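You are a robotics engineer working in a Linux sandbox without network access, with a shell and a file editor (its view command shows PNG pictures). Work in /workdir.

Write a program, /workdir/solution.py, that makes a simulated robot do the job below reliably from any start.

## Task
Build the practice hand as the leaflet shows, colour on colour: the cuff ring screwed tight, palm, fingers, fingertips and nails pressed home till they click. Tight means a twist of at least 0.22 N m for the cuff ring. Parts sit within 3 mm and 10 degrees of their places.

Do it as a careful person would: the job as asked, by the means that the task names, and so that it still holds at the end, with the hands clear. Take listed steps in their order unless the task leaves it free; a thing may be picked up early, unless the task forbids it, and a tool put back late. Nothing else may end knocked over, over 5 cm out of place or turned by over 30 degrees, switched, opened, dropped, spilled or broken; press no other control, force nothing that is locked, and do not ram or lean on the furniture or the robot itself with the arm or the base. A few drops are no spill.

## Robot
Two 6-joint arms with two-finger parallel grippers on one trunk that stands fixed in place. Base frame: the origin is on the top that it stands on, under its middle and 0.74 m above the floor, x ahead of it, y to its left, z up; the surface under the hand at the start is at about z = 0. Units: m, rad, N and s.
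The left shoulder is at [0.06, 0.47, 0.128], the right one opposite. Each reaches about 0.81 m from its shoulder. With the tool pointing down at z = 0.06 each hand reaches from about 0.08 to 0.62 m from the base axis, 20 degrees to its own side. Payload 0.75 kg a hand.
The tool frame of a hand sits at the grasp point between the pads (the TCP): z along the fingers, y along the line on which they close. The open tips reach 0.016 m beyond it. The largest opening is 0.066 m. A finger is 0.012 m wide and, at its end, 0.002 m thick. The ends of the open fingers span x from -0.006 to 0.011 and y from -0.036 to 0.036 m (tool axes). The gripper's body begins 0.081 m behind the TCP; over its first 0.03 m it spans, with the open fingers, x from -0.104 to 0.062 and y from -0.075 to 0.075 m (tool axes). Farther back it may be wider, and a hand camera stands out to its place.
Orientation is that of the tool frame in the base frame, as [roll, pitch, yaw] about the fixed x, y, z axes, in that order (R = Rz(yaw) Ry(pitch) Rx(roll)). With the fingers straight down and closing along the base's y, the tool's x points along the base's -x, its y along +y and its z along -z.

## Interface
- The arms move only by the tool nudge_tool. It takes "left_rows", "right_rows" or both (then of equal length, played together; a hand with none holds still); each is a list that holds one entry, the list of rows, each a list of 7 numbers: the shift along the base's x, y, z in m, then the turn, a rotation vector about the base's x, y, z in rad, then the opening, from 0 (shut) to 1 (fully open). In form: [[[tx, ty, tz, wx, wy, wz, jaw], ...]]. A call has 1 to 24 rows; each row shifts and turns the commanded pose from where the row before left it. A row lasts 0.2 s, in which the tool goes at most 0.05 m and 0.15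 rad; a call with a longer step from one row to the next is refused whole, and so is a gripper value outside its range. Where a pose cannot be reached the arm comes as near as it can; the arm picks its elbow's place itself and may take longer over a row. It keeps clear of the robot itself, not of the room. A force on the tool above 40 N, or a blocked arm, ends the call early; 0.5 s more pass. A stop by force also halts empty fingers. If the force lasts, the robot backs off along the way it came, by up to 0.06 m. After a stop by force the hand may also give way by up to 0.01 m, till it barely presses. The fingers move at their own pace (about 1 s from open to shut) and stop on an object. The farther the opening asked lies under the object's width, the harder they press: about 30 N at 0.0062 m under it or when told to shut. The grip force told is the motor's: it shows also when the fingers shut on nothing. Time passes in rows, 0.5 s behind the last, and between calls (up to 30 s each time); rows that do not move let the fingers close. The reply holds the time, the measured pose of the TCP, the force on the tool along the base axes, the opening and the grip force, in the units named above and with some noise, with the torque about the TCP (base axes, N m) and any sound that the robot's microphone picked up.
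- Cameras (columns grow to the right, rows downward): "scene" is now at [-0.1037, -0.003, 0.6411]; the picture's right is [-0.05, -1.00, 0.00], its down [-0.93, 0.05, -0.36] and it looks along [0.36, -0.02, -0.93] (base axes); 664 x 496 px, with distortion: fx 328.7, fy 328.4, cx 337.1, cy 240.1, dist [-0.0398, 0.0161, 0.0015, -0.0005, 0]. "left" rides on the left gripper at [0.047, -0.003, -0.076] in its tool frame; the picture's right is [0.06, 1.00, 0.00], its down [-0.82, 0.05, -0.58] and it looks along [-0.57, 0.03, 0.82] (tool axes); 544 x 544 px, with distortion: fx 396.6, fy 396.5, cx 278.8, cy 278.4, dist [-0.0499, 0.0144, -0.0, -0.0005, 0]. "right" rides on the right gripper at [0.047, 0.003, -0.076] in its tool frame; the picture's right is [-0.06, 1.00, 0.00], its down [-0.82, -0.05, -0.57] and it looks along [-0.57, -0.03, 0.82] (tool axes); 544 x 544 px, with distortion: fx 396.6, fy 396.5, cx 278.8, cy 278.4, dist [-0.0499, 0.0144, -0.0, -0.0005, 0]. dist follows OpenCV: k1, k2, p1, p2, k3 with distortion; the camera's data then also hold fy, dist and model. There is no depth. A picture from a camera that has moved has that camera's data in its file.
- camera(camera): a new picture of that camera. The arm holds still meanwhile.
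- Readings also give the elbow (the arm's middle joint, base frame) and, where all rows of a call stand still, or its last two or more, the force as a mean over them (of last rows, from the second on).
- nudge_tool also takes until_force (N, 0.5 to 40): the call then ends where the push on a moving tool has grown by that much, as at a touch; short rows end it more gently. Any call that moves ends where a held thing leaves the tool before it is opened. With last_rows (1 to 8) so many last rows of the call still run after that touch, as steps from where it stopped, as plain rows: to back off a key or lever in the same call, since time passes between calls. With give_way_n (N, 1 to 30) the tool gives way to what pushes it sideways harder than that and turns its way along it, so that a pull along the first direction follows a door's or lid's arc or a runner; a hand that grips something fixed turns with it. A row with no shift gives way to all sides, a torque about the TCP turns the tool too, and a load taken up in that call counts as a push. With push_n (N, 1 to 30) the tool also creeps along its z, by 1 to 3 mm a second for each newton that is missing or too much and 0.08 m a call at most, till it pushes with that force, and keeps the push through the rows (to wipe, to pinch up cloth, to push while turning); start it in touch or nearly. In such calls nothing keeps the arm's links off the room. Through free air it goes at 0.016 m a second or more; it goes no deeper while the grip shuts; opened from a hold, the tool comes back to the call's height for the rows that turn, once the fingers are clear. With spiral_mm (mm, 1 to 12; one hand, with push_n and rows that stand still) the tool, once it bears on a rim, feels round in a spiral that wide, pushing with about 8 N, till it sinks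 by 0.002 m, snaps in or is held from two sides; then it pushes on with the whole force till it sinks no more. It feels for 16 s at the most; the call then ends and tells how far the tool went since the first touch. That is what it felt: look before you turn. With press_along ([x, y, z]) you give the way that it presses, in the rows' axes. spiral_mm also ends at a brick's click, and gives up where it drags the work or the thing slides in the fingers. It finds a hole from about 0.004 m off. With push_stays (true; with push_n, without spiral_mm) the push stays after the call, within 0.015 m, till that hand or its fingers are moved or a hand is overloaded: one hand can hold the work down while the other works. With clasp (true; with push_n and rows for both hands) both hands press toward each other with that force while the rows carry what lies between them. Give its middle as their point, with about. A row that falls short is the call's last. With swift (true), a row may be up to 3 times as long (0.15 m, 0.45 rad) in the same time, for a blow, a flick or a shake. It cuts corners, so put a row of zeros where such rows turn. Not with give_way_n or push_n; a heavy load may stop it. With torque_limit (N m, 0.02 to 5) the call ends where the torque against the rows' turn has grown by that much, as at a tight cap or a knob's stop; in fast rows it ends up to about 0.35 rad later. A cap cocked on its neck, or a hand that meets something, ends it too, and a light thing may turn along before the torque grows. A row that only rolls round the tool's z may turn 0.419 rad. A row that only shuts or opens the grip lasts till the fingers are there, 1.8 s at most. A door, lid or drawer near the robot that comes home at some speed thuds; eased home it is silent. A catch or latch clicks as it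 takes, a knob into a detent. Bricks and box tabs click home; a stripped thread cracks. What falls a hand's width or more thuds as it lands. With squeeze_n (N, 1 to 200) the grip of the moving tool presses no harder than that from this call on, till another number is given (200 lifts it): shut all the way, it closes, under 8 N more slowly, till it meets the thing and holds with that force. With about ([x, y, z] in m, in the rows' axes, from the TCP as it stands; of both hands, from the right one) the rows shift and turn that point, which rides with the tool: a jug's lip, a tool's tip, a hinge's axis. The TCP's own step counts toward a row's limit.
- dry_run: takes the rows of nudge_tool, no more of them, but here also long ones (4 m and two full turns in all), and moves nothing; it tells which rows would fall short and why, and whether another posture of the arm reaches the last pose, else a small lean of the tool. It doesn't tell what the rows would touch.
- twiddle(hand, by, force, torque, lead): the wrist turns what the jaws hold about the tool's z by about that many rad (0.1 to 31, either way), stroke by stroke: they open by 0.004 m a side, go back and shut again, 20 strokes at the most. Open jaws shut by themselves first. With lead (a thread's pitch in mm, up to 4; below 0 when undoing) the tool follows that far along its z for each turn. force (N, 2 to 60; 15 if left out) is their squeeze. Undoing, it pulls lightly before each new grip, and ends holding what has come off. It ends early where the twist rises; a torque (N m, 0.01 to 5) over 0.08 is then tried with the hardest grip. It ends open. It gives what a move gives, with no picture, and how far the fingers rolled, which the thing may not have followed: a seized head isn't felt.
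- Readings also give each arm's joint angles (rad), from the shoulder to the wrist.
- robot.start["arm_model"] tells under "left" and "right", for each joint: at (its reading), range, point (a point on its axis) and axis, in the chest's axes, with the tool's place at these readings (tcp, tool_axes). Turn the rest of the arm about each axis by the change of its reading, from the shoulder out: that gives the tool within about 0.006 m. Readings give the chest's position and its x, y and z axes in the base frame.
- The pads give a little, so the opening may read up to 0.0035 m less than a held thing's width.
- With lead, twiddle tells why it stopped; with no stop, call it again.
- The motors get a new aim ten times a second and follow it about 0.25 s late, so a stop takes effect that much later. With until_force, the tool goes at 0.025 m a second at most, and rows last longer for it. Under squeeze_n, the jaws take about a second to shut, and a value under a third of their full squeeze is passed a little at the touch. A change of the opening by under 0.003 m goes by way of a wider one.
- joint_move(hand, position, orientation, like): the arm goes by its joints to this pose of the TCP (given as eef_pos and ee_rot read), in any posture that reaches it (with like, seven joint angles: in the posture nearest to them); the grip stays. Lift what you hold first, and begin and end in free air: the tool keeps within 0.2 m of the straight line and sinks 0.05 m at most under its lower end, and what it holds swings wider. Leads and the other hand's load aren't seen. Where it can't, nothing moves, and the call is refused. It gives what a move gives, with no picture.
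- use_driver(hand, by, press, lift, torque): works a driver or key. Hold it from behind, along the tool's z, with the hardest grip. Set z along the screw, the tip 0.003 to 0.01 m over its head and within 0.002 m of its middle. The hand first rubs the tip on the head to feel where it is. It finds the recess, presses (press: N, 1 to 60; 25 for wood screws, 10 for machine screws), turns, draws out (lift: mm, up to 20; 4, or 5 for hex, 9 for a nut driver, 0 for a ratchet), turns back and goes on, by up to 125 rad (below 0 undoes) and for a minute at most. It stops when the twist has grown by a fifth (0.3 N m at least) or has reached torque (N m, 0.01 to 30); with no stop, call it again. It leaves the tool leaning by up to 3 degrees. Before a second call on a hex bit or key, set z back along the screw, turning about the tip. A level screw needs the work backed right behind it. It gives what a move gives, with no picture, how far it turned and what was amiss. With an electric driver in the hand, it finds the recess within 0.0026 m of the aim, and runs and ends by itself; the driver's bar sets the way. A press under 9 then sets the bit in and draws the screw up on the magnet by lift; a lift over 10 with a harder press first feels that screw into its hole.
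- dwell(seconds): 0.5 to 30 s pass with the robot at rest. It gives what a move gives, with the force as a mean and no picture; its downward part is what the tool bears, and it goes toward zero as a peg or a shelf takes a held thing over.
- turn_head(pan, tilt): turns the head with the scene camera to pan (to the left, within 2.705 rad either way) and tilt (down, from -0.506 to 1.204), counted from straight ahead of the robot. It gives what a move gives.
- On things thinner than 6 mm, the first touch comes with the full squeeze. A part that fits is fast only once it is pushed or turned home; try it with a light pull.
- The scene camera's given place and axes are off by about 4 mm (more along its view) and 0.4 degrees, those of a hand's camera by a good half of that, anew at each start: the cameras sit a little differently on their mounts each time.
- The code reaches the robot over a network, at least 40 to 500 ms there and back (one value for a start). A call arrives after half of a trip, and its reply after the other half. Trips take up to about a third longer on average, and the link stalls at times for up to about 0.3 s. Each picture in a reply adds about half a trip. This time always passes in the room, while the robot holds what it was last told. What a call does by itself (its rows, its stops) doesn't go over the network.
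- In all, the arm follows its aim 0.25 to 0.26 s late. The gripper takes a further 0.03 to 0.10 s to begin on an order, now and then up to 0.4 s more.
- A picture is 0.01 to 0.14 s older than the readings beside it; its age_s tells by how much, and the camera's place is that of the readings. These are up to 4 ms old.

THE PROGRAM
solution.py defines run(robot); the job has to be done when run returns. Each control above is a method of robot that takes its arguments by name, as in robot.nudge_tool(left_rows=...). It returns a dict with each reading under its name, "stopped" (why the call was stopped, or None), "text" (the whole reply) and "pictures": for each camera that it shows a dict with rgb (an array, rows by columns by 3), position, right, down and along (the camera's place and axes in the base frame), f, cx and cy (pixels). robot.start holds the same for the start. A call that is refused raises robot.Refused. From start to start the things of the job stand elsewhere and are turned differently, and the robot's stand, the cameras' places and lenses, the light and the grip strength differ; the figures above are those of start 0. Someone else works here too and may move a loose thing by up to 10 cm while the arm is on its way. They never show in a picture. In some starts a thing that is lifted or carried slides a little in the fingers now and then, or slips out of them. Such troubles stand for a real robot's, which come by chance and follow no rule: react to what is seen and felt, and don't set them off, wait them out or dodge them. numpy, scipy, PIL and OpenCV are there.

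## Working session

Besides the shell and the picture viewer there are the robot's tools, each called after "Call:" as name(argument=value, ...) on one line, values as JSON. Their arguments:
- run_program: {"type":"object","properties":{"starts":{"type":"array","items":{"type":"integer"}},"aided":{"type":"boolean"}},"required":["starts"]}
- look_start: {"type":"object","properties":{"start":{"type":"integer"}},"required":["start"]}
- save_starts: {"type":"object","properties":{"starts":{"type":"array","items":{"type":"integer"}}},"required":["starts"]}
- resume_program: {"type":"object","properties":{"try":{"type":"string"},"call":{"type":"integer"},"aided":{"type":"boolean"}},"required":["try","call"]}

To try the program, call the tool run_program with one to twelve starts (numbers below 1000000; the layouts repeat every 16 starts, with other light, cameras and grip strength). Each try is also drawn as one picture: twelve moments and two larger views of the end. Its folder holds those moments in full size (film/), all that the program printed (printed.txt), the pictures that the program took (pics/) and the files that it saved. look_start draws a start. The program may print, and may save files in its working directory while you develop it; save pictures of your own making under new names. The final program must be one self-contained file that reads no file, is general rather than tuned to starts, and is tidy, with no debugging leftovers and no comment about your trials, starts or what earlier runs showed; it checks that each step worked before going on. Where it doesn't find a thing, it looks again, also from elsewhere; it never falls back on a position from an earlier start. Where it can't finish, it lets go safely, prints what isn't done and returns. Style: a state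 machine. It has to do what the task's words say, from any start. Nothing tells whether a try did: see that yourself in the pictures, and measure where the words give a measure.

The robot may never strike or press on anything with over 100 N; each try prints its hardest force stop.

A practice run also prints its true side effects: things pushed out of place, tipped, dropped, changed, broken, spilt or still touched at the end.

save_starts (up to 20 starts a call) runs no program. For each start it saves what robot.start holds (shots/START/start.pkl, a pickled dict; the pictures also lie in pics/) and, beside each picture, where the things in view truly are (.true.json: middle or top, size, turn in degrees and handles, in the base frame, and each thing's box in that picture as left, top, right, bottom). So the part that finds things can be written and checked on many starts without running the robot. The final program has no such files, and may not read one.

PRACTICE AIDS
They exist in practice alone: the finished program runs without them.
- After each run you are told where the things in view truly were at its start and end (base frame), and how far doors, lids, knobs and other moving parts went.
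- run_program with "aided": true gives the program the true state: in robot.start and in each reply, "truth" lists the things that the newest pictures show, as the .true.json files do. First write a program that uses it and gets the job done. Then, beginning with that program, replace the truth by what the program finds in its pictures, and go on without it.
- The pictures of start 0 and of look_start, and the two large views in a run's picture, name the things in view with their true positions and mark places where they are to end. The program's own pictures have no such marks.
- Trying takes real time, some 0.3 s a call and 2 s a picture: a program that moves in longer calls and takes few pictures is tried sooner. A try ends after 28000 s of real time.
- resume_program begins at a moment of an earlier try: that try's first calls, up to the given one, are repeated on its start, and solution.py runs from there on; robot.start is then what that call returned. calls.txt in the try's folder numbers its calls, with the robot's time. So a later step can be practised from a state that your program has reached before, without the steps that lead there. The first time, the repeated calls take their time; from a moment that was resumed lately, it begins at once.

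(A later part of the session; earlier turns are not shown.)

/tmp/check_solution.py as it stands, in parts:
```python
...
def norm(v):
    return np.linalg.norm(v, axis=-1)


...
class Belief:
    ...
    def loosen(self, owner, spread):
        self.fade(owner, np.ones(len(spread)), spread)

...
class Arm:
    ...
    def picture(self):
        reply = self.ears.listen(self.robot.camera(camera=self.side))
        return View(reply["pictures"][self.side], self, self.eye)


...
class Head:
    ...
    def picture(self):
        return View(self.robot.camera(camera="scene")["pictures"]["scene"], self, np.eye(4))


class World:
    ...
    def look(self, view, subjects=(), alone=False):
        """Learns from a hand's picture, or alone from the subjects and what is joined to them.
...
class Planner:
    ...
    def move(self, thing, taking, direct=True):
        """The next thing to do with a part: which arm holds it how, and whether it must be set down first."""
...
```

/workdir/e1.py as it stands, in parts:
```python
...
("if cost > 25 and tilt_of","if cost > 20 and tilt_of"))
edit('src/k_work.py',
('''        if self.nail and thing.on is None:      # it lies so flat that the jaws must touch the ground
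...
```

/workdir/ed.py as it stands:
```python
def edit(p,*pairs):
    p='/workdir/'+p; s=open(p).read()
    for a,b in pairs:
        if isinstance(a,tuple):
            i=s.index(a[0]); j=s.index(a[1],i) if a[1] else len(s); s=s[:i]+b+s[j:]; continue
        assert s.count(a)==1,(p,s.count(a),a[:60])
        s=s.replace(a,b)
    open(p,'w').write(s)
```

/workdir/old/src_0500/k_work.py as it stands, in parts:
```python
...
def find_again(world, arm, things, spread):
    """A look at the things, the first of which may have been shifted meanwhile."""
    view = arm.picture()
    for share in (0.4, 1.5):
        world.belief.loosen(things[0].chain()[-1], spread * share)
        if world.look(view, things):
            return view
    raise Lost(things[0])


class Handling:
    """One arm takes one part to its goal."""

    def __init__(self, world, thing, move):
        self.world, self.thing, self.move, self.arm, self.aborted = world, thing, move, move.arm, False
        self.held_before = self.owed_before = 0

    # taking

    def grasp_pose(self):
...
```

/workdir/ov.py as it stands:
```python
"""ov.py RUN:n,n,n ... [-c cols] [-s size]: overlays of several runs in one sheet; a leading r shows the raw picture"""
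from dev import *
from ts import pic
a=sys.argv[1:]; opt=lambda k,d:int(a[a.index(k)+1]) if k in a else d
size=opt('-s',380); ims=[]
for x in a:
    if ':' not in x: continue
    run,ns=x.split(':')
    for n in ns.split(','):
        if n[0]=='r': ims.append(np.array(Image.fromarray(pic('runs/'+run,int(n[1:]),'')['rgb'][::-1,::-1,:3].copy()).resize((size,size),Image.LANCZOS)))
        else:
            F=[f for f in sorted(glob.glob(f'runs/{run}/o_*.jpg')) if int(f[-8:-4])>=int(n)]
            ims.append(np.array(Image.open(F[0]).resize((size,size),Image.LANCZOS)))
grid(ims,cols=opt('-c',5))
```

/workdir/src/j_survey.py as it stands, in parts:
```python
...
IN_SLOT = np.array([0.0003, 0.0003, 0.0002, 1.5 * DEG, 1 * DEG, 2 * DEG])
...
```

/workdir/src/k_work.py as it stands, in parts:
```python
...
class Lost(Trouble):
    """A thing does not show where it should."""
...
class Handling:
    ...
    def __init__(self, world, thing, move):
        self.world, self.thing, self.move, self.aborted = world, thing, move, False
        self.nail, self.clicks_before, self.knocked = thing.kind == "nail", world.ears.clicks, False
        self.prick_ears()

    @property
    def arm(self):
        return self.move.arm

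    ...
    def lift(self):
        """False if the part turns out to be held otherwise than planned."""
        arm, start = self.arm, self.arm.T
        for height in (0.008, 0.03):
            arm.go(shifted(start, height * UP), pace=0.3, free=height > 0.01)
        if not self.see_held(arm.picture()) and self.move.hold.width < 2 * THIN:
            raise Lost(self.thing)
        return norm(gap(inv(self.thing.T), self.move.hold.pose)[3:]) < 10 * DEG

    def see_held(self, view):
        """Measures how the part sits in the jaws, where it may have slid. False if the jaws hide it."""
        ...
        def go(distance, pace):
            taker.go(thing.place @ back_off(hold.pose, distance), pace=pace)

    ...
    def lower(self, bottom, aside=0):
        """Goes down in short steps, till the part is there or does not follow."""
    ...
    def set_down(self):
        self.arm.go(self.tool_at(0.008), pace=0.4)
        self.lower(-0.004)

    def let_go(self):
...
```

```bash
cd /workdir && cat > t_relay.py <<'E'
import glob,re,sys
for d in sorted(sum([glob.glob('/workdir/runs/'+r) for r in sys.argv[1:]],[])):
    log=open(d+'/log.txt').read()
    for m in re.finditer(r'#(\d+) CARRY the ([\w ]+?) ([lr] [^\n]*->[^\n]*)\n((?:[^#].*\n)*)#\d+ PUT.*\n((?:[^#].*\n)*)#\d+ LET_GO.*\n((?:[^#].*\n)*)',log):
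        low=re.findall(r'lower \d+ off (\[[^\]]*\]) F (\[[^\]]*\])',m.group(5)); t=re.findall(r'tilt (\S+)',m.group(6))
        print(d[-13:],m.group(1),m.group(2),m.group(3),[x.replace(' ','') for x in low[-1]] if low else '', 'tilt',t,'LOST' if 'not where' in m.group(6) else '')
E
python3 t_relay.py '04[3689]*' '050*'
```

```text
s/043_start20 463 blue tip l 5.4 L-15 b200 ->(0.12,0.12) ['[-0.7,-0.3,-0.8,-0.2,0.1,0.1]', '[-1.0,-1.0,13.0]'] tilt [] LOST
s/043_start20 597 blue tip l 17.1 L60 b260 ->(0.12,0.12) ['[0.4,-0.5,-0.3,-0.5,-0.3,-0.1]', '[2.0,0.0,12.0]'] tilt ['0'] 
s/043_start26 258 palm r 7.7 L55 b90 ->(0.07,-0.24) ['[1.0,1.0,0.1,0.5,-0.4,-0.2]', '[3.0,0.0,14.0]'] tilt ['0'] 
s/043_start26 387 green finger l 4.9 L24 b350 ->(0.11,-0.15) ['[2.5,0.1,0.8,-0.1,-0.6,0.1]', '[-0.0,-1.0,6.0]'] tilt ['0'] 
s/043_start26 476 red finger l 4.8 L12 b0 ->(0.11,0.08) ['[0.3,-0.7,0.3,-0.1,0.0,0.0]', '[1.0,1.0,16.0]'] tilt ['0'] 
s/043_start26 533 purple tip l 5.7 L35 b350 ->(0.14,0.12) ['[0.1,-0.8,0.1,-0.3,-0.1,-0.2]', '[1.0,1.0,12.0]'] tilt [] 
s/043_start26 715 purple nail r 12.4 L24 b0 ->(0.05,-0.03) ['[-1.6,0.4,1.2,0.1,0.5,0.1]', '[-3.0,1.0,18.0]'] tilt [] 
s/043_start26 748 purple nail r 12.4 L24 b0 ->(0.05,-0.03) ['[-0.9,-0.2,1.1,-0.0,0.2,0.1]', '[-2.0,2.0,18.0]'] tilt [] 
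s/043_start26 842 blue nail r 7.4 L24 b0 ->(0.05,-0.03) ['[-0.0,-0.2,-0.1,0.0,0.1,0.2]', '[-0.0,1.0,6.0]'] tilt ['0'] 
s/043_start26 895 blue nail r 7.4 L24 b0 ->(0.05,-0.03) ['[-0.2,0.7,-0.3,0.2,-0.0,-0.1]', '[0.0,2.0,9.0]'] tilt ['0'] 
s/043_start26 1154 purple nail r 15.5 L24 b0 ->(0.05,-0.03) ['[0.1,-0.4,0.1,-0.1,-0.1,-0.0]', '[-2.0,1.0,13.0]'] tilt [] 
s/043_start28 545 blue tip l 5.9 L24 b60 ->(0.33,-0.10) ['[1.0,1.5,-0.2,0.4,-0.2,-0.1]', '[0.0,0.0,7.0]'] tilt ['0'] 
s/043_start31 469 purple tip r 7.9 L55 b330 ->(0.12,-0.24) ['[-0.7,-0.6,0.9,-0.5,-0.1,-0.1]', '[2.0,-1.0,19.0]'] tilt [] 
s/043_start35 370 green finger l 15.5 L66 b280 ->(0.38,0.29) ['[-0.6,-0.2,1.1,-0.8,-0.2,-0.3]', '[-8.0,2.0,12.0]'] tilt ['0'] 
s/043_start35 684 red nail r 7.8 L16 b180 ->(-0.10,-0.03) ['[0.0,-0.2,0.3,0.0,0.3,0.6]', '[0.0,-0.0,7.0]'] tilt ['0'] 
s/043_start46 548 yellow tip l 10.8 L60 b260 ->(0.05,0.17) ['[-0.6,0.5,-0.5,-0.5,0.5,-0.1]', '[-2.0,4.0,16.0]'] tilt ['0'] 
s/043_start46 591 yellow tip l 5.5 L24 b180 ->(0.05,-0.16) ['[-1.4,0.9,0.1,-0.0,0.6,-0.0]', '[-0.0,-0.0,4.0]'] tilt ['0'] 
s/043_start46 815 purple nail r 8.3 L16 b0 ->(0.05,-0.03) ['[0.6,0.7,1.0,0.1,0.1,-0.0]', '[0.0,1.0,13.0]'] tilt [] 
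046_start1009 678 blue nail r 7.9 L16 b180 ->(0.05,-0.03) ['[-0.1,0.3,-0.7,0.0,0.1,0.0]', '[0.0,-1.0,7.0]'] tilt ['0'] 
046_start1010 543 green tip r 5.6 L24 b180 ->(0.30,0.12) ['[-2.0,0.1,-0.8,-0.0,0.5,-0.3]', '[-0.0,-0.0,6.0]'] tilt ['0'] 
046_start1011 399 green finger l 15.5 L66 b280 ->(0.38,0.29) ['[0.3,0.2,1.0,-0.4,-0.2,0.3]', '[-7.0,1.0,12.0]'] tilt ['0'] 
046_start1011 728 red nail r 7.4 L16 b0 ->(-0.10,-0.03) ['[0.3,-0.3,0.0,-0.1,0.1,0.2]', '[0.0,1.0,8.0]'] tilt ['0'] 
046_start1019 504 blue tip l 7.4 L45 b230 ->(0.10,0.18) ['[0.3,-0.3,0.1,-0.1,-0.4,-0.1]', '[0.0,3.0,13.0]'] tilt ['0'] 
046_start1020 178 ring r 11.7 L0 b20 ->(0.33,-0.27) ['[4.0,0.5,3.0,0.3,-1.2,-0.2]', '[-3.0,-3.0,14.0]'] tilt ['0'] 
046_start1020 613 blue tip l 5.7 L24 b60 ->(0.33,-0.10) ['[3.0,1.9,-0.6,0.7,-0.6,-0.1]', '[-0.0,-2.0,8.0]'] tilt ['0'] 
046_start1021 500 blue tip l 6.7 L35 b150 ->(0.11,0.21) ['[0.3,0.5,-0.2,0.6,-0.2,-0.0]', '[-3.0,0.0,20.0]'] tilt ['0'] 
046_start1021 1288 yellow nail r 7.2 L16 b0 ->(-0.10,-0.03) ['[-0.0,-1.2,2.8,0.1,-0.3,0.1]', '[-1.0,-6.0,15.0]'] tilt ['0'] 
046_start1021 1365 yellow nail r 7.3 L32 b0 ->(0.10,-0.03) ['[-0.7,-0.4,1.0,-0.0,-0.3,-0.2]', '[-0.0,1.0,3.0]'] tilt ['0'] 
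046_start1022 535 yellow tip l 10.2 L60 b260 ->(0.05,0.17) ['[-1.1,1.0,-0.1,-0.4,0.7,-0.3]', '[-2.0,2.0,15.0]'] tilt ['0'] 
046_start1022 683 blue nail r 7.4 L24 b180 ->(0.05,-0.03) ['[-0.1,0.3,0.5,-0.1,-0.1,0.2]', '[0.0,1.0,3.0]'] tilt ['0'] 
048_start1025 674 blue nail r 8.1 L16 b180 ->(0.05,-0.03) ['[0.2,-0.1,-0.6,-0.1,0.2,-0.2]', '[-2.0,-6.0,13.0]'] tilt ['0'] 
048_start1026 767 red nail l 7.2 L16 b0 ->(0.00,-0.03) ['[-0.1,-0.1,0.4,-0.1,0.1,0.2]', '[1.0,0.0,2.0]'] tilt ['0'] 
048_start1026 794 red nail l 7.2 L16 b0 ->(0.00,-0.03) ['[-0.3,0.3,-1.1,0.1,-0.1,-0.1]', '[1.0,0.0,7.0]'] tilt ['0'] 
048_start1026 822 red nail l 7.2 L16 b0 ->(0.00,-0.03) ['[-0.0,0.4,-0.9,0.1,0.0,-0.5]', '[0.0,0.0,9.0]'] tilt ['0'] 
048_start1027 412 green finger l 16.7 L66 b270 ->(0.36,0.35) ['[-1.0,-0.5,0.8,-0.3,-0.3,-0.1]', '[-6.0,2.0,12.0]'] tilt ['0'] 
048_start1027 746 red nail r 7.4 L16 b0 ->(-0.10,-0.03) ['[-0.3,-0.2,0.0,0.1,0.1,0.1]', '[0.0,1.0,10.0]'] tilt ['0'] 
048_start1034 233 palm r 7.9 L55 b90 ->(0.07,-0.24) ['[0.9,1.1,-0.2,0.6,-0.4,0.0]', '[4.0,-1.0,15.0]'] tilt ['0'] 
048_start1034 329 palm r 4.0 L24 b0 ->(0.10,0.17) ['[1.4,-0.4,-0.9,0.1,-0.6,-0.1]', '[-1.0,-6.0,3.0]'] tilt ['0'] 
048_start1034 388 purple finger l 5.5 L24 b10 ->(0.05,-0.18) ['[2.3,1.8,0.4,0.5,-0.5,-0.1]', '[1.0,-2.0,7.0]'] tilt [] 
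048_start1034 851 blue nail r 7.7 L24 b0 ->(0.05,-0.03) ['[-7.1,1.4,0.5,0.1,0.9,0.3]', '[1.0,5.0,8.0]'] tilt ['90'] 
048_start1034 1103 blue nail l 11.9 L24 b180 ->(-0.10,-0.03) ['[0.0,0.7,0.5,0.1,-0.2,-0.0]', '[-0.0,3.0,3.0]'] tilt ['0'] 
048_start1037 515 blue tip l 6.0 L24 b150 ->(0.11,0.15) ['[1.3,-0.4,0.1,0.1,-0.3,0.3]', '[-3.0,2.0,17.0]'] tilt ['0'] 
048_start1037 704 purple nail r 10.2 L90 b90 ->(0.10,-0.10) ['[-0.1,1.8,1.1,0.3,-0.1,0.0]', '[-1.0,-2.0,15.0]'] tilt [] 
048_start1038 509 yellow tip l 10.4 L60 b260 ->(0.05,0.17) ['[-1.0,0.2,-0.0,-0.4,0.6,-0.1]', '[-2.0,1.0,14.0]'] tilt ['0'] 
048_start1039 404 red finger l 6.1 L35 b190 ->(0.12,-0.19) ['[-3.2,-0.5,0.8,-0.3,1.0,-0.2]', '[1.0,-3.0,8.0]'] tilt ['0'] 
048_start1039 461 purple tip r 8.2 L55 b330 ->(0.12,-0.24) ['[-1.8,-0.9,0.4,-0.7,0.1,-0.1]', '[2.0,-0.0,19.0]'] tilt [] 
049_start1042 902 yellow finger r 5.3 L-15 b10 ->(0.29,-0.07) ['[-0.5,3.6,-1.1,0.3,0.4,-0.2]', '[-1.0,-4.0,6.0]'] tilt ['0'] 
049_start1042 1301 yellow nail l 7.2 L16 b0 ->(0.05,-0.03) ['[0.1,-0.2,0.9,-0.3,0.1,-0.1]', '[0.0,-1.0,7.0]'] tilt ['0'] 
049_start1050 238 palm r 8.1 L55 b90 ->(0.07,-0.24) ['[0.8,1.6,0.5,0.5,-0.4,0.2]', '[3.0,-2.0,17.0]'] tilt ['0'] 
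049_start1050 536 yellow tip l 5.7 L12 b20 ->(0.10,0.18) ['[-1.5,-0.1,-0.3,-0.1,0.0,-0.2]', '[-0.0,2.0,20.0]'] tilt ['0'] 
049_start1051 241 palm r 4.1 L-60 b270 ->(0.14,-0.22) ['[0.7,-0.6,0.5,-0.0,-0.3,0.0]', '[3.0,-1.0,13.0]'] tilt ['0'] 
049_start1051 565 blue tip l 7.1 L45 b230 ->(0.10,0.18) ['[0.7,-0.4,0.2,-0.4,-0.3,0.0]', '[1.0,2.0,14.0]'] tilt ['0'] 
049_start1052 173 ring r 11.7 L0 b20 ->(0.33,-0.27) ['[4.7,0.0,0.7,0.4,-1.2,-0.3]', '[-4.0,-2.0,15.0]'] tilt ['0'] 
049_start1052 557 blue tip l 5.7 L24 b60 ->(0.30,0.00) ['[0.9,0.5,-0.6,0.4,-0.3,-0.1]', '[-3.0,6.0,8.0]'] tilt ['0'] 
049_start1053 500 blue tip l 6.0 L24 b150 ->(0.11,0.15) ['[0.8,-0.1,-0.2,0.0,-0.0,-0.2]', '[-3.0,-0.0,17.0]'] tilt ['0'] 
050_start1059 399 green finger l 16.1 L66 b280 ->(0.36,0.35) ['[0.5,-0.3,1.0,-0.8,-0.6,0.3]', '[-5.0,2.0,13.0]'] tilt ['0'] 
050_start1060 467 blue tip l 7.9 L-60 b190 ->(0.12,0.08) ['[3.3,0.4,-1.0,0.1,0.1,-0.1]', '[0.0,-0.0,3.0]'] tilt [] LOST
050_start1060 541 yellow tip l 5.4 L12 b0 ->(0.35,0.00) ['[2.1,-0.5,-0.9,-0.1,-0.4,-0.0]', '[-0.0,-0.0,8.0]'] tilt ['0'] 
050_start1060 626 blue tip l 21.6 L90 b10 ->(0.11,0.19) ['[0.9,-0.2,0.2,0.1,-0.2,0.2]', '[-2.0,4.0,18.0]'] tilt ['90'] 
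050_start1060 749 blue tip l 20.8 L-90 b190 ->(0.35,0.10) ['[0.1,0.8,0.5,-0.1,-0.1,0.1]', '[-0.0,2.0,11.0]'] tilt ['90'] 
050_start1067 496 blue tip l 7.4 L45 b230 ->(0.10,0.18) ['[1.5,-0.1,-0.0,-0.3,-0.3,-0.1]', '[0.0,2.0,14.0]'] tilt ['0'] 
050_start1070 589 yellow tip l 10.1 L60 b260 ->(0.35,0.00) ['[-0.8,-2.4,0.6,-0.8,0.2,0.0]', '[-3.0,3.0,9.0]'] tilt ['0'] 
050_start1070 725 blue nail r 7.4 L24 b180 ->(0.05,-0.03) ['[0.5,0.4,0.7,-0.1,-0.2,-0.0]', '[1.0,2.0,8.0]'] tilt ['0'] 
```

```bash
cd /workdir && for s in 1042 1056 1067 1070; do echo == $s; grep -v "^ \|^#" runs/050_start$s/log.txt | cut -c1-160; done; python3 lg.py 050_start1070 | awk '/yellow tip/ && /^#/ && !f {f=1} f' | cut -c1-170 | head -90
```

```text
== 1042
the wrist: the wrist is not where it was
the wrist: the left arm was stopped: stopped in row 8 (left hand): the held thing left the tool; the commanded pose is now the measured one
The hand is built.
== 1056
the purple nail: the purple nail is not where it was
the purple nail: the right arm is at the end of a joint
The hand is built.
== 1067
The hand is built.
== 1070
the blue nail: the right arm was stopped: stopped in row 1 (right hand): the held thing left the tool; the commanded pose is now the measured one
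The hand is built.
#497 APPROACH the yellow tip l 8.3 L-68 b90
  RESPIN 501 yellow tip [ -0.     0.01  -0.17 171.15   2.     1.72]
#501 APPROACH the green tip l 1.1 L24 b180
    lift True in hand [0,-0.1,0.1,-0.2,-0.1,-0.6] w16.4
    lower 524 off [-0.1,-0.6,7.8,-0.5,0.3,-0.2] F [4,-8,6] w16.4
    draw_out 526 off [0.1,-0.2,18,-0.7,0.4,-0.3] F [-4,8,-4] w16.4
    lower 537 off [-0.2,-0.3,1.2,-0.3,0.2,-0.1] F [4,-9,4] w16.4
    let_go TRUE green tip [-1,1,1,-1] tilt 0
#543 APPROACH the blue tip l 1.3 L24 b180
    lift True in hand [-0.5,-0.2,0.6,0.5,-0.5,-0.3] w15.2
    lower 567 off [0.1,-0.2,0.5,0,0,0] F [5,-9,4] w15.2
    let_go TRUE blue tip [-1,1,1,-1] tilt 0
#574 APPROACH the yellow tip l 11.5 L60 b80 ->(0.05,0.17)
  RESPIN 577 yellow tip [  -0.06    0.02   -0.02 -179.65   -2.59    1.87]
#577 APPROACH the yellow tip l 10.1 L60 b260 ->(0.35,0.00)
    lift True in hand [0.1,-0.1,-1.6,-0.4,0,0] w16.4
    lower 596 off [-0.8,-2.4,0.6,-0.8,0.2,0] F [-3,3,9] w16.4
    let_go TRUE yellow tip [130,-81,-198,161] tilt 0
#601 APPROACH the yellow tip r 1.1 L12 b0
  look 606 r FAIL |yellow tip m0.40 n264
  RESPIN 606 yellow tip [   0.21    0.16   -0.78   -0.84   -0.38 -144.26]
#606 APPROACH the yellow tip r 1.4 L0 b180
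  SLID 619 yellow tip [1.2,-0.2,0.4,0.3,-1.4,0.6]
    lift True in hand [1.4,-0.2,-0.4,0.3,-1.2,0.7] w16
    lower 631 off [-0.8,0.3,0.5,0,-0.2,0.1] F [3,6,4] w16
    let_go TRUE yellow tip [-1,1,1,0] tilt 0
#636 APPROACH the red tip l 2.3 L35 b310
    lift True in hand [-0.5,-0.1,0.4,-0.2,-2.2,0.2] w19.5
    lower 660 off [-0.6,0.1,0.8,-0.2,-0.2,-0.2] F [0,-10,5] w19.5
    let_go TRUE red tip [-1,1,1,-1] tilt 0
#665 SHIFT_BOARD the red tip
#681 APPROACH the purple nail r 1 L16 b0
    lift True in hand [-0.3,-1.4,-0.1,2.6,0.4,-0.4] w2
    lower 703 off [0.7,0.8,5.2,0.2,-0.8,0.1] F [3,8,7] w2
  look 713 r FAIL |purple nail m0.30 n139
    let_go no truth
#713 APPROACH the blue nail r 7.4 L24 b180 ->(0.05,-0.03)
    lift True in hand [1.2,1.1,-0.4,-1,0.5,2.8] w2.3
    lower 738 off [0.5,0.4,0.7,-0.1,-0.2,0] F [1,2,8] w2.3
    let_go TRUE blue nail [-285,-141,-208,39] tilt 0
#743 APPROACH the blue nail r 0.3 L16 b0
    lift True in hand [-0.7,-1.8,-0.2,3.5,-0.2,-2] w2
  SLID 758 blue nail [1.5,-0.3,0.9,0.9,0.9,-1.9]
    lower 767 off [2,0.5,11.3,0.3,-1.1,-0.1] F [3,6,8] w0.8
    draw_out 770 off [0.7,-0.3,11.6,0.1,-0.8,-0.1] F [-1,-4,2] w0.4
   [771 nudge_tool] heard: thud stopped in row 1 (right hand): the held thing left the tool; RESET
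the blue nail: the right arm was stopped: stopped in row 1 (right hand): the held thing left the tool
#771 RECOVER the blue nail
  look 803 r FAIL |blue nail m0.05 n91
  look 805 r FAIL |blue nail m0.03 n77
  look 808 l FAIL |blue nail m0.02 n74
#827 APPROACH the blue nail r 10.6 L90 b270 ->(0.02,-0.00)
    touch_ground [-0.6,-1.2,2.3,-0.2,0.2,-0.1] low 0.2
    lift True in hand [0.3,0,-2.2,-1,-0.9,-0.8] w12.5
#841 HAND_OVER the blue nail
    lower 870 off [0.9,0.5,1.7,-0.4,0.3,0] F [-2,4,3] w2
    let_go TRUE blue nail [-2,1,1,-1] tilt 0
#875 APPROACH the green nail r 0.4 L16 b0
    lift True in hand [0,-1.6,-0.8,2.2,-1.3,0.5] w2.7
    lower 899 off [1.3,0.6,7,0.3,-1,0] F [3,7,7] w2.7
    draw_out 903 off [-2.4,-0.5,11,0,0.2,-0.5] F [-2,-7,-4] w2.7
    lower 915 off [0.2,0.8,1.4,0.1,-0.5,-0.2] F [0,0,8] w2.7
    let_go TRUE green nail [-1,1,-1,-1] tilt 1
#921 APPROACH the yellow nail r 0.7 L24 b0
    lift True in hand [0.2,-1.6,1.2,2.5,-0.9,-2.1] w2.3
    lower 947 off [0.7,0.6,3.4,0.3,-0.8,-0.3] F [0,1,9] w2.3
    let_go TRUE yellow nail [-1,1,-1,0] tilt 1
#953 APPROACH the red nail r 0.3 L16 b0
    lift True in hand [3.4,-1.5,0.1,2.2,1.8,0.1] w2.7
    lower 976 off [2.1,1.6,2.6,0.5,-0.6,-0.2] F [-1,-1,8] w2.7
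    let_go TRUE red nail [0,2,-1,-2] tilt 2
#982 FINISH the red nail
The hand is built.
```

```bash
cd /workdir && python3 - <<'E'
from ed import edit
edit('src/k_work.py',("        self.lower(-0.004)\n","        self.lower(-0.002)\n"),
("""        self.nail, self.clicks_before, self.knocked = thing.kind == "nail", world.ears.clicks, False
""","""        self.nail, self.clicks_before, self.knocked = thing.kind == "nail", world.ears.clicks, False
        self.slot = (thing.on, thing.T) if self.nail and thing.on is world.things.get("nail board", False) else None
"""),
("""        if not self.see_held(arm.picture()) and self.move.hold.width < 2 * THIN:
            raise Lost(self.thing)
        return norm(gap(inv(self.thing.T), self.move.hold.pose)[3:]) < 10 * DEG
""","""        view = arm.picture()
        if not self.see_held(view) and self.move.hold.width < 2 * THIN:
            raise Lost(self.thing)
        if self.slot:
            self.check_board(view, start)
        return norm(gap(inv(self.thing.T), self.move.hold.pose)[3:]) < 10 * DEG

    def check_board(self, view, start):
        \"\"\"A nail that jams in its slot takes the board along; then both are put back.\"\"\"
        world, arm, (board, slot) = self.world, self.arm, self.slot
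        world.belief.loosen(board, STANDING / 3)
        if not world.look(view, [board], alone=True) and board.seen > 40:
            arm.go(start, 0.005, pace=0.2, free=False)
            world.put(self.thing.name, slot, IN_SLOT, board)
            arm.held = None
            raise Lost(board)
"""))
E
python3 lg.py 050_start1056 560 690 -v | cut -c1-200 | head -70; sed -n 1,175p src/j_survey.py
```

```text
#561 SURVEY the purple nail
  look 565 r ok |nail board m0.71 n296 d[2.2,0.9,0.9,0.2,-0.1,0.4]
  look 565 r ok |purple nail m0.64 n96 d[0,0,-0.1,0.1,0,-0.1]
    run missing [] bad [('base',[2.7,-3.8,-6.4],0,0),('wrist',[2.5,-3.8,-6.3],0,0),('red finger',[3.7,-3.8,-4.6],0,0),('palm',[3.7,-4.2,-4.8],0,0)]
#565 CHOOSE the purple nail
#565 APPROACH the purple nail r 3.5 L8 b0
  look 569 r ok |purple nail m0.46 n105 d[-0.8,0.3,0,0.1,-0.1,-0.4]
  look 569 r ok |purple nail m0.47 n105 d[0,0,0,0,-0.1,0]
#569 GRASP the purple nail
  look 571 r ok |purple nail m0.54 n116 d[0.5,-0.3,0.2,0,0,0.1]
    settle 574 [0.2,-0.4,-0.5]
    grip 575 w2.2 f33
  look 578 r ok |purple nail m0.62 n108 d[-1.2,0.7,-0.1,1.3,1.7,-0.9]
    lift True in hand [1.8,-1.3,-1.3,1.8,1.5,0.4] w2.2
#578 CARRY the purple nail r 3.5 L8 b0
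  SLID 580 purple nail [2.8,-0.3,0.6,2.2,3.9,-3.8]
  look 580 r ok |purple nail m0.62 n123 d[-0.1,0,-0.2,-0.2,0.3,0.5]
  look 580 r ok |purple nail m0.62 n126 d[0,0,0,-0.1,0.3,0] |purple tip m0.83 n204 d[0.3,0,-0.7,-0.1,0,0.1]
#580 PUT the purple nail
  look 582 r ok |purple nail m0.61 n128 d[-0.1,-0.1,-0.2,-0.2,0.3,0.7]
  look 582 r ok |purple nail m0.61 n121 d[0.1,0,-0.2,0,0,0.3] |purple tip m0.73 n191 d[-0.3,-0.2,-0.7,-0.1,0.1,-0.1]
    settle 588 [0.5,-0.4,3.7]
    lower 589 off [0.6,1.1,12.6,0.8,-0.4,-0.1] F [1,1,13] w0.7
    push 590 off [0.7,1.2,12.5,0.9,-0.5,-0.2] F [1,2,16] w0.7 lag [0.2,1.5,0.8,0.8,0.3,0.1]
    push 591 off [-1.9,0.4,11.8,0.6,0.2,-0.2] F [0,-7,13] w0.7 lag [0.2,1.7,1.1,0.8,-0.1,0]
    press 591 off [-1.9,0.4,11.8,0.6,0.2,-0.2] F [0,-7,13] w0.7
    draw_out 592 off [-2.4,0.3,12.1,0.6,0.3,-0.2] F [0,2,5] w0.7
  look 594 r ok |purple nail m0.58 n114 d[0.1,0.5,-0.3,0.6,0.1,-0.3]
  look 594 r ok |purple nail m0.60 n111 d[0.1,0.1,-0.2,0.1,0.1,0] |purple tip m0.79 n174 d[0.3,0,-0.1,0.1,0,-0.1]
    settle 600 [1.4,0,3.4]
    lower 601 off [1.6,1.6,12.2,0.8,-0.6,0] F [2,1,15] w0.7
    push 602 off [1.1,1,11.8,0.7,-0.5,0] F [1,1,18] w0.7 lag [0.4,1.5,0.7,0.5,0.2,0.4]
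    push 603 off [0.5,0.6,11.6,0.7,-0.4,0] F [0,-5,16] w0.7 lag [0.4,1.9,0.7,0.6,0.2,0.3]
    press 603 off [0.5,0.6,11.6,0.7,-0.4,0] F [0,-5,16] w0.7
    draw_out 604 off [-0.7,1.4,11.9,0.8,-0.3,0.1] F [0,2,7] w0.7
  look 606 r ok |purple nail m0.36 n85 d[0.4,0.5,0.1,0.6,-0.5,-0.5]
  look 606 r ok |purple nail m0.45 n88 d[0,0.2,0,0.3,0,-0.1] |purple tip m0.76 n179 d[-0.3,0.2,0.2,0,0,0]
    settle 612 [-0.7,0.4,3.1]
    lower 613 off [-0.3,-0.3,11.7,0.7,-0.4,0] F [0,2,17] w0.7
    push 614 off [-0.3,-0.3,10.8,0.7,-0.4,0] F [-1,0,15] w0.7 lag [-0.1,1.4,0.5,-0.2,0.2,0]
    push 615 off [-0.9,-0.9,10.2,0.5,-0.1,0] F [-2,-4,16] w0.7 lag [-0.1,1.6,0.7,-0.5,0.1,0]
    press 615 off [-0.9,-0.9,10.2,0.5,-0.1,0] F [-2,-4,16] w0.7
    draw_out 616 off [-0.8,-0.7,11.9,0.7,-0.2,0] F [1,3,8] w0.7
  look 618 r FAIL |purple nail m0.20 n62 d[0,0,0,0,0,0]
  look 618 r ok |purple tip m0.71 n190 d[-0.3,0.2,0.2,0,0,0.2]
    settle 624 [-1.3,-0.2,3.1]
    lower 625 off [0.1,0.5,12.1,0.9,-0.4,0] F [2,4,13] w0.7
    push 626 off [0.6,0.4,11.9,0.9,-0.5,-0.1] F [0,4,14] w0.7 lag [-0.3,0.4,0.2,-0.5,0.4,-0.1]
    push 627 off [1.5,-1,12,0.6,-0.8,-0.2] F [0,4,14] w0.7 lag [-0.2,0.8,0.2,-0.5,0.4,-0.1]
    press 627 off [1.5,-1,12,0.6,-0.8,-0.2] F [0,4,14] w0.7
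    draw_out 628 off [1.3,0,12.2,1,-0.8,-0.1] F [2,5,12] w0.7
  look 630 r ok |purple nail m0.46 n51 d[-0.2,0,0,0,0.3,-0.2]
  look 630 r ok |purple nail m0.47 n52 d[-0.1,0,0,0.1,0.3,0] |purple tip m0.65 n176 d[-0.1,0.4,0.2,0,0,0.1]
    settle 636 [-4.1,0.5,2.1]
    lower 637 off [-5,1.4,11.3,0.7,0,0.3] F [-2,4,14] w0.7
    push 638 off [-4.4,0.6,10.9,0.6,-0.2,0.3] F [-1,3,15] w0.7 lag [-0.5,0.4,0.5,-0.9,-0.2,-0.3]
    push 639 off [-3.4,-0.6,10.5,0.5,-0.6,0.2] F [-5,-5,14] w0.7 lag [-0.5,1.1,0.1,-0.9,0.1,-0.2]
    press 639 off [-3.4,-0.6,10.5,0.5,-0.6,0.2] F [-5,-5,14] w0.7
    draw_out 640 off [-3,-0.9,11.4,0.5,-0.7,0.2] F [0,1,9] w0.7
  look 642 r ok |purple nail m0.51 n23 d[0.5,0,0.1,0,-0.4,0]
  look 642 r ok |purple nail m0.54 n21 d[0,0,0,0,0.1,0] |purple tip m0.65 n122 d[-0.3,0.1,-0.2,0,0,0.1]
    settle 648 [-0.1,-0.7,3.4]
    lower 649 off [-0.5,1.5,12,0.4,-0.3,-0.2] F [1,3,14] w0.7
    push 650 off [-0.3,0.6,11.6,0.4,-0.6,-0.2] F [-3,-7,11] w0.7 lag [0.1,0.5,-0.1,-0.7,0.1,-0.3]
    push 651 off [2.3,0.7,11.6,0.5,-1.6,-0.6] F [-2,1,18] w1.1 lag [0.1,1.3,-0.7,-0.7,0.8,-0.1]
    press 651 off [2.3,0.7,11.6,0.5,-1.6,-0.6] F [-2,1,18] w1.1
    draw_out 652 off [2.8,1.1,11.9,0.5,-1.7,-0.6] F [-1,-1,12] w1.1
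  look 654 r ok |purple nail m0.88 n13 d[-0.3,0,0,0,0.3,0]
  look 654 r ok |purple nail m0.78 n14 d[0,0,0,0,0.1,0] |purple tip m0.61 n86 d[-0.5,0.2,0.9,0.1,0,0.1]
   [659 nudge_tool] heard: snap
# ---------------------------------------------------------------- surveying the table

SURE = 0.75             # the score from which a part counts as recognised
ROUGHLY = np.array([0.011, 0.011, 0.0002, 0.15 * DEG, 0.15 * DEG, 3 * DEG])
IN_SLOT = np.array([0.0003, 0.0003, 0.0002, 1.5 * DEG, 1 * DEG, 2 * DEG])


def laid(T, z):
    """T stood upright at this height."""
    return pose([T[0, 3], T[1, 3], z], rot_z(heading(T[:3, 0])))


def resting_spread(T):
    return STANDING if tilt_of(T) < 0.2 else LYING


class Survey:
    """The scene camera shows where something stands; a hand's camera then tells what it is."""

    def __init__(self, world):
        self.world, self.glances = world, []

    def missing(self, but=()):
        return [name for name in PARTS if name not in self.world.things and kind_of(name) not in but]

    def glance(self, point, distance, shun=(), **options):
        """A close look, from another side than the last looks at that spot."""
        before = [bearing for spot, bearing in self.glances if norm(spot - point) < 0.025][-2:]
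        view = look_at(self.world, point, distance, shun=[*before, *shun], **options)
        self.glances.append((point, heading(view.T[:3, 2])))
        return view

    def overview(self):
        """The scene camera's picture, with the arms out of its way."""
        for arm in sorted(self.world.arms, key=lambda arm: -abs(arm.T[1, 3])):
            park(self.world, arm)
        return self.world.head.picture()

    def run(self, doubted=()):
        """Things may be moved meanwhile, so it goes on till a new overview shows nothing new."""
        if self.world.table is None:
            self.lay_out()
        for again in range(4):
            scene = self.overview()
            if self.check(scene, () if again else doubted) and not self.missing():
                break
            self.find_nails()
            self.follow_up(lambda: self.blobs(scene))
            if again == 1:
                self.search_hand()
            if again == 2:
                self.sweep()
        self.blobs(scene)

    def lay_out(self):
        """Finds the boards, the leaflet and the base. Both arms then agree with the scene camera on the base."""
        world = self.world
        seen = self.place_boards(self.overview(), ROUGHLY)
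        found = self.find_base(seen)
        scene = self.overview()
        if not found or norm(self.slabs(scene)["base"][:3, 3] - seen[:3, 3]) > 0.007:
            world.forget(world["base"])
            for arm in world.arms:
                arm.unlearn()
            raise Trouble("the base is not where the scene camera showed it")
        world.head.T = shifted(world.head.T, world["base"].place[:3, 3] - seen[:3, 3])
        self.place_boards(scene, STANDING)
        slots = carry(world["nail board"].place, [slot_of(k)[:3, 3] for k in range(5)])
        self.follow_up(lambda: [blob for blob in self.blobs(scene) if blob.size > 0.04
                                or norm(slots - blob.point).min() > 0.03], ("nail",))
        self.align(scene)
        self.find_nails()

    def place_boards(self, scene, spread):
        T, score = find_leaflet(scene)
        if score > 0.5:
            self.world.put("leaflet", T, spread)
        slabs = self.slabs(scene)
        for name in ("nail board", "finger board"):
            self.world.put(name, slabs[name], spread)
        self.blobs(scene)
        return slabs["base"]

    def slabs(self, scene):
        first, second, base = (T for T, _ in find_slabs(scene, self.world))
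        return dict(zip(("nail board", "finger board", "base"), (*tell_boards(scene, (first, second)), base)))

    def align(self, scene):
        """Corrects the scene camera by the things now known, and notes how far the table surely reaches."""
        world = self.world
        bodies = [Body(thing.shape, thing.place) for thing in world.things.values() if thing.name in PARTS + ["base"]]
        fit(scene, bodies, [world.head], covariance([0.005] * 3 + [0.5 * DEG] * 3), (5, 4, 3, 2, 2))
        self.place_boards(scene, STANDING / 2)
        corners = [point for thing in world.things.values() for point in carry(thing.place, thing.shape.points)
                   if point[2] < 0.015] + [arm.shoulder + (0.1, 0, 0) for arm in world.arms]
        world.table = cv2.convexHull(np.array(corners, np.float32)[:, :2].copy())

    def check(self, scene, doubted):
        """Looks again at whatever does not seem to be where it was. True if nothing has moved."""
        world, slabs, calm = self.world, self.slabs(scene), True
        moved = [name for name, T in slabs.items() if norm(T[:3, 3] - world[name].place[:3, 3]) > 0.012]
        for name in set(moved) - {"base"}:
            world.put(name, slabs[name], ROUGHLY)
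        self.blobs(scene)
        if ("base" in moved or world["base"] in doubted) and not self.confirm(world["base"]):
            if not self.find_base(pose(slabs["base"][:3, 3], world["base"].place[:3, :3])):
                raise Trouble("the base is not to be seen")
            return False
        things = list(world.things.values())
        drawing, colourful = Drawing(scene, things), traits(scene.rgb)[1] > 0.16
        owner = np.where(np.isin(drawing.stuff, (WHITE, ANY)), -1, drawing.body)[drawing.ranks]
        for k, thing in enumerate(things):
            faded = (owner == k).sum() > 20 and colourful[owner == k].mean() < 0.4
            if thing.name in PARTS and thing in world.things.values() and not world.is_fast(thing):
                if (faded or thing in doubted) and not self.confirm(thing):
                    world.forget(thing)
                    calm = False
        return calm

    def confirm(self, thing):
        """Whether a close look shows the thing at about its place."""
        world = self.world
        for _ in range(3):
            view = self.glance(thing.middle, viewing_distance(thing), leave_out=world.riders(thing))
            world.belief.loosen(thing.chain()[-1], STANDING / 2)
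            if thing.on is world["nail board"] and not world.look(view, [thing.on]):
                continue
            if recheck(world, view, thing, STANDING)[0] and (thing.kind == "nail" or thing.match > thing.least_match + 0.08):
                return True
        return False

    def find_base(self, T):
        world = self.world
        found = self.find_turn(world.put("base", T, ROUGHLY * (1, 1, 1, 1, 1, 4)), [[arm] for arm in world.arms], 0)
        world.base_home = world["base"].place[:3, 3]
        return found

    def find_turn(self, thing, arms=(), agreed=1):
        """Looks at an upright thing from one side after another, till two looks agree on how it is turned."""
        world = self.world
        for chosen in [*arms] + [world.arms] * 4:
            try:
                view = self.glance(thing.middle, viewing_distance(thing), arms=chosen, leave_out=world.riders(thing))
            except Unreachable:
                continue
            world.belief.loosen(thing, STANDING * (0.2, 0.2, 0, 0, 0, 2))
            shows, as_thought = recheck(world, view, thing, STANDING)
            agreed = shows * (agreed * as_thought + 1)
            if agreed == 2:
                return True
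        return False

    def blobs(self, view):
        """The colourful patches that nothing known explains. Until they are known they are kept clear of."""
        world = self.world
        blobs = find_blobs(view, [thing for thing in world.things.values() if thing.name in PARTS + ["leaflet"]])
        known = Obstacles([post(0, 0, 0.01, 0, 0.01)] + [block for thing in world.things.values() if thing.name in PARTS
                                                        for block in blocks_of(thing.shape, thing.place)])
        world.strangers = [post(*blob.point[:2], *((0.025, 0, 0.06) if blob.length < 0.075 else (0.07, 0, 0.115)))
                           for blob in blobs if self.missing() or known.room(blob.point[None, None], 0, 0.05)[0] > 0.03]
        return blobs

    def follow_up(self, blobs_now, but=()):
        """Examines the blobs, the nearest first and each at most twice, till no part is missing."""
        examined = []
        while self.missing(but):
            def effort(blob):
                tries = sum(norm(point - blob.point) < 0.015 for point in examined)
                return tries + min(norm(blob.point - arm.T[:3, 3]) + 0.3 * is_parked(arm) for arm in self.world.arms)

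            blob = min(blobs_now(), key=effort, default=None)
            if blob is None or effort(blob) >= 2:
                return
            examined.append(blob.point)
            try:
```

```bash
cd /workdir && python3 ov.py 050_start1056:578,580,582,594,606,618,630,642,654,665 -c 5 -s 330; python3 lg.py 050_start1056 654 672 -v | cut -c1-200 | head -20;  python3 lg.py 050_start1056 530 561 -v | cut -c1-200 | tail -22
```

```text
  look 654 r ok |purple nail m0.88 n13 d[-0.3,0,0,0,0.3,0]
  look 654 r ok |purple nail m0.78 n14 d[0,0,0,0,0.1,0] |purple tip m0.61 n86 d[-0.5,0.2,0.9,0.1,0,0.1]
   [659 nudge_tool] heard: snap
    settle 660 [1.5,1.6,-3.7]
    lower 660 off [1.8,0.1,5.2,-0.5,-0.4,-0.3] F [2,8,6] w1.1
    press 660 off [1.8,0.1,5.2,-0.5,-0.4,-0.3] F [2,8,6] w1.1
    press 660 off [1.8,0.1,5.2,-0.5,-0.4,-0.3] F [2,8,6] w1.1
#660 LET_GO the purple nail
the purple nail: the right arm is at the end of a joint
#662 RECOVER the purple nail
#664 SURVEY the purple nail
    run missing [] bad [('base',[3,-3,-6.3],1,0),('wrist',[2.8,-3,-6.3],0,0),('palm',[4,-3.5,-4.8],0,0)]
#667 CHOOSE the purple nail
#667 APPROACH the blue nail r 0.3 L16 b0
  look 670 r ok |blue nail m0.60 n110 d[-1.2,0.2,1,0,0,0.4]
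  look 670 r ok |blue nail m0.60 n113 d[0,0.1,0.1,0,0,0.1]
#670 GRASP the blue nail
  look 672 r ok |blue nail m0.65 n125 d[0.6,0.2,1,0,0,0]
  look 538 l ok |red tip m0.62 n182 d[0,0,0.1,0,-0.1,0.2]
  look 538 l ok |red tip m0.62 n180 d[0,0,0,0,0,0] |red finger m0.61 n96 d[0.2,0.1,-0.1,0,0,0.1]
    settle 540 [-0.5,0.4,-0.2]
   [542 nudge_tool] heard: snap
    lower 542 off [-0.6,0.3,1.3,-0.3,0.2,-0.1] F [-1,-10,4] w18.7
    press 542 off [-0.6,0.3,1.3,-0.3,0.2,-0.1] F [-1,-10,4] w18.7
#542 LET_GO the red tip
  look 547 l ok |red tip m0.71 n257 d[0.2,-0.4,-0.1,-0.1,0.5,0.1]
    let_go TRUE red tip [-1,0,1,0] tilt 0
#547 CHOOSE the red tip
#547 SHIFT_BOARD the red tip
#547 CHOOSE the nail board
#547 APPROACH the purple nail r 1.1 L8 b0
  look 552 r ok |purple nail m0.47 n105 d[-1.6,0.8,-0.1,-0.1,0,-0.3]
  look 552 r ok |purple nail m0.46 n104 d[0,0,0,-0.1,0,0]
#552 GRASP the purple nail
  look 554 r ok |purple nail m0.54 n120 d[-0.2,0,0.1,-0.1,-0.1,0.1]
    settle 557 [0,0.2,0.6]
    grip 558 w0 f24
the purple nail: the purple nail is not where it was
#558 RECOVER the purple nail
#561 SURVEY the purple nail
```

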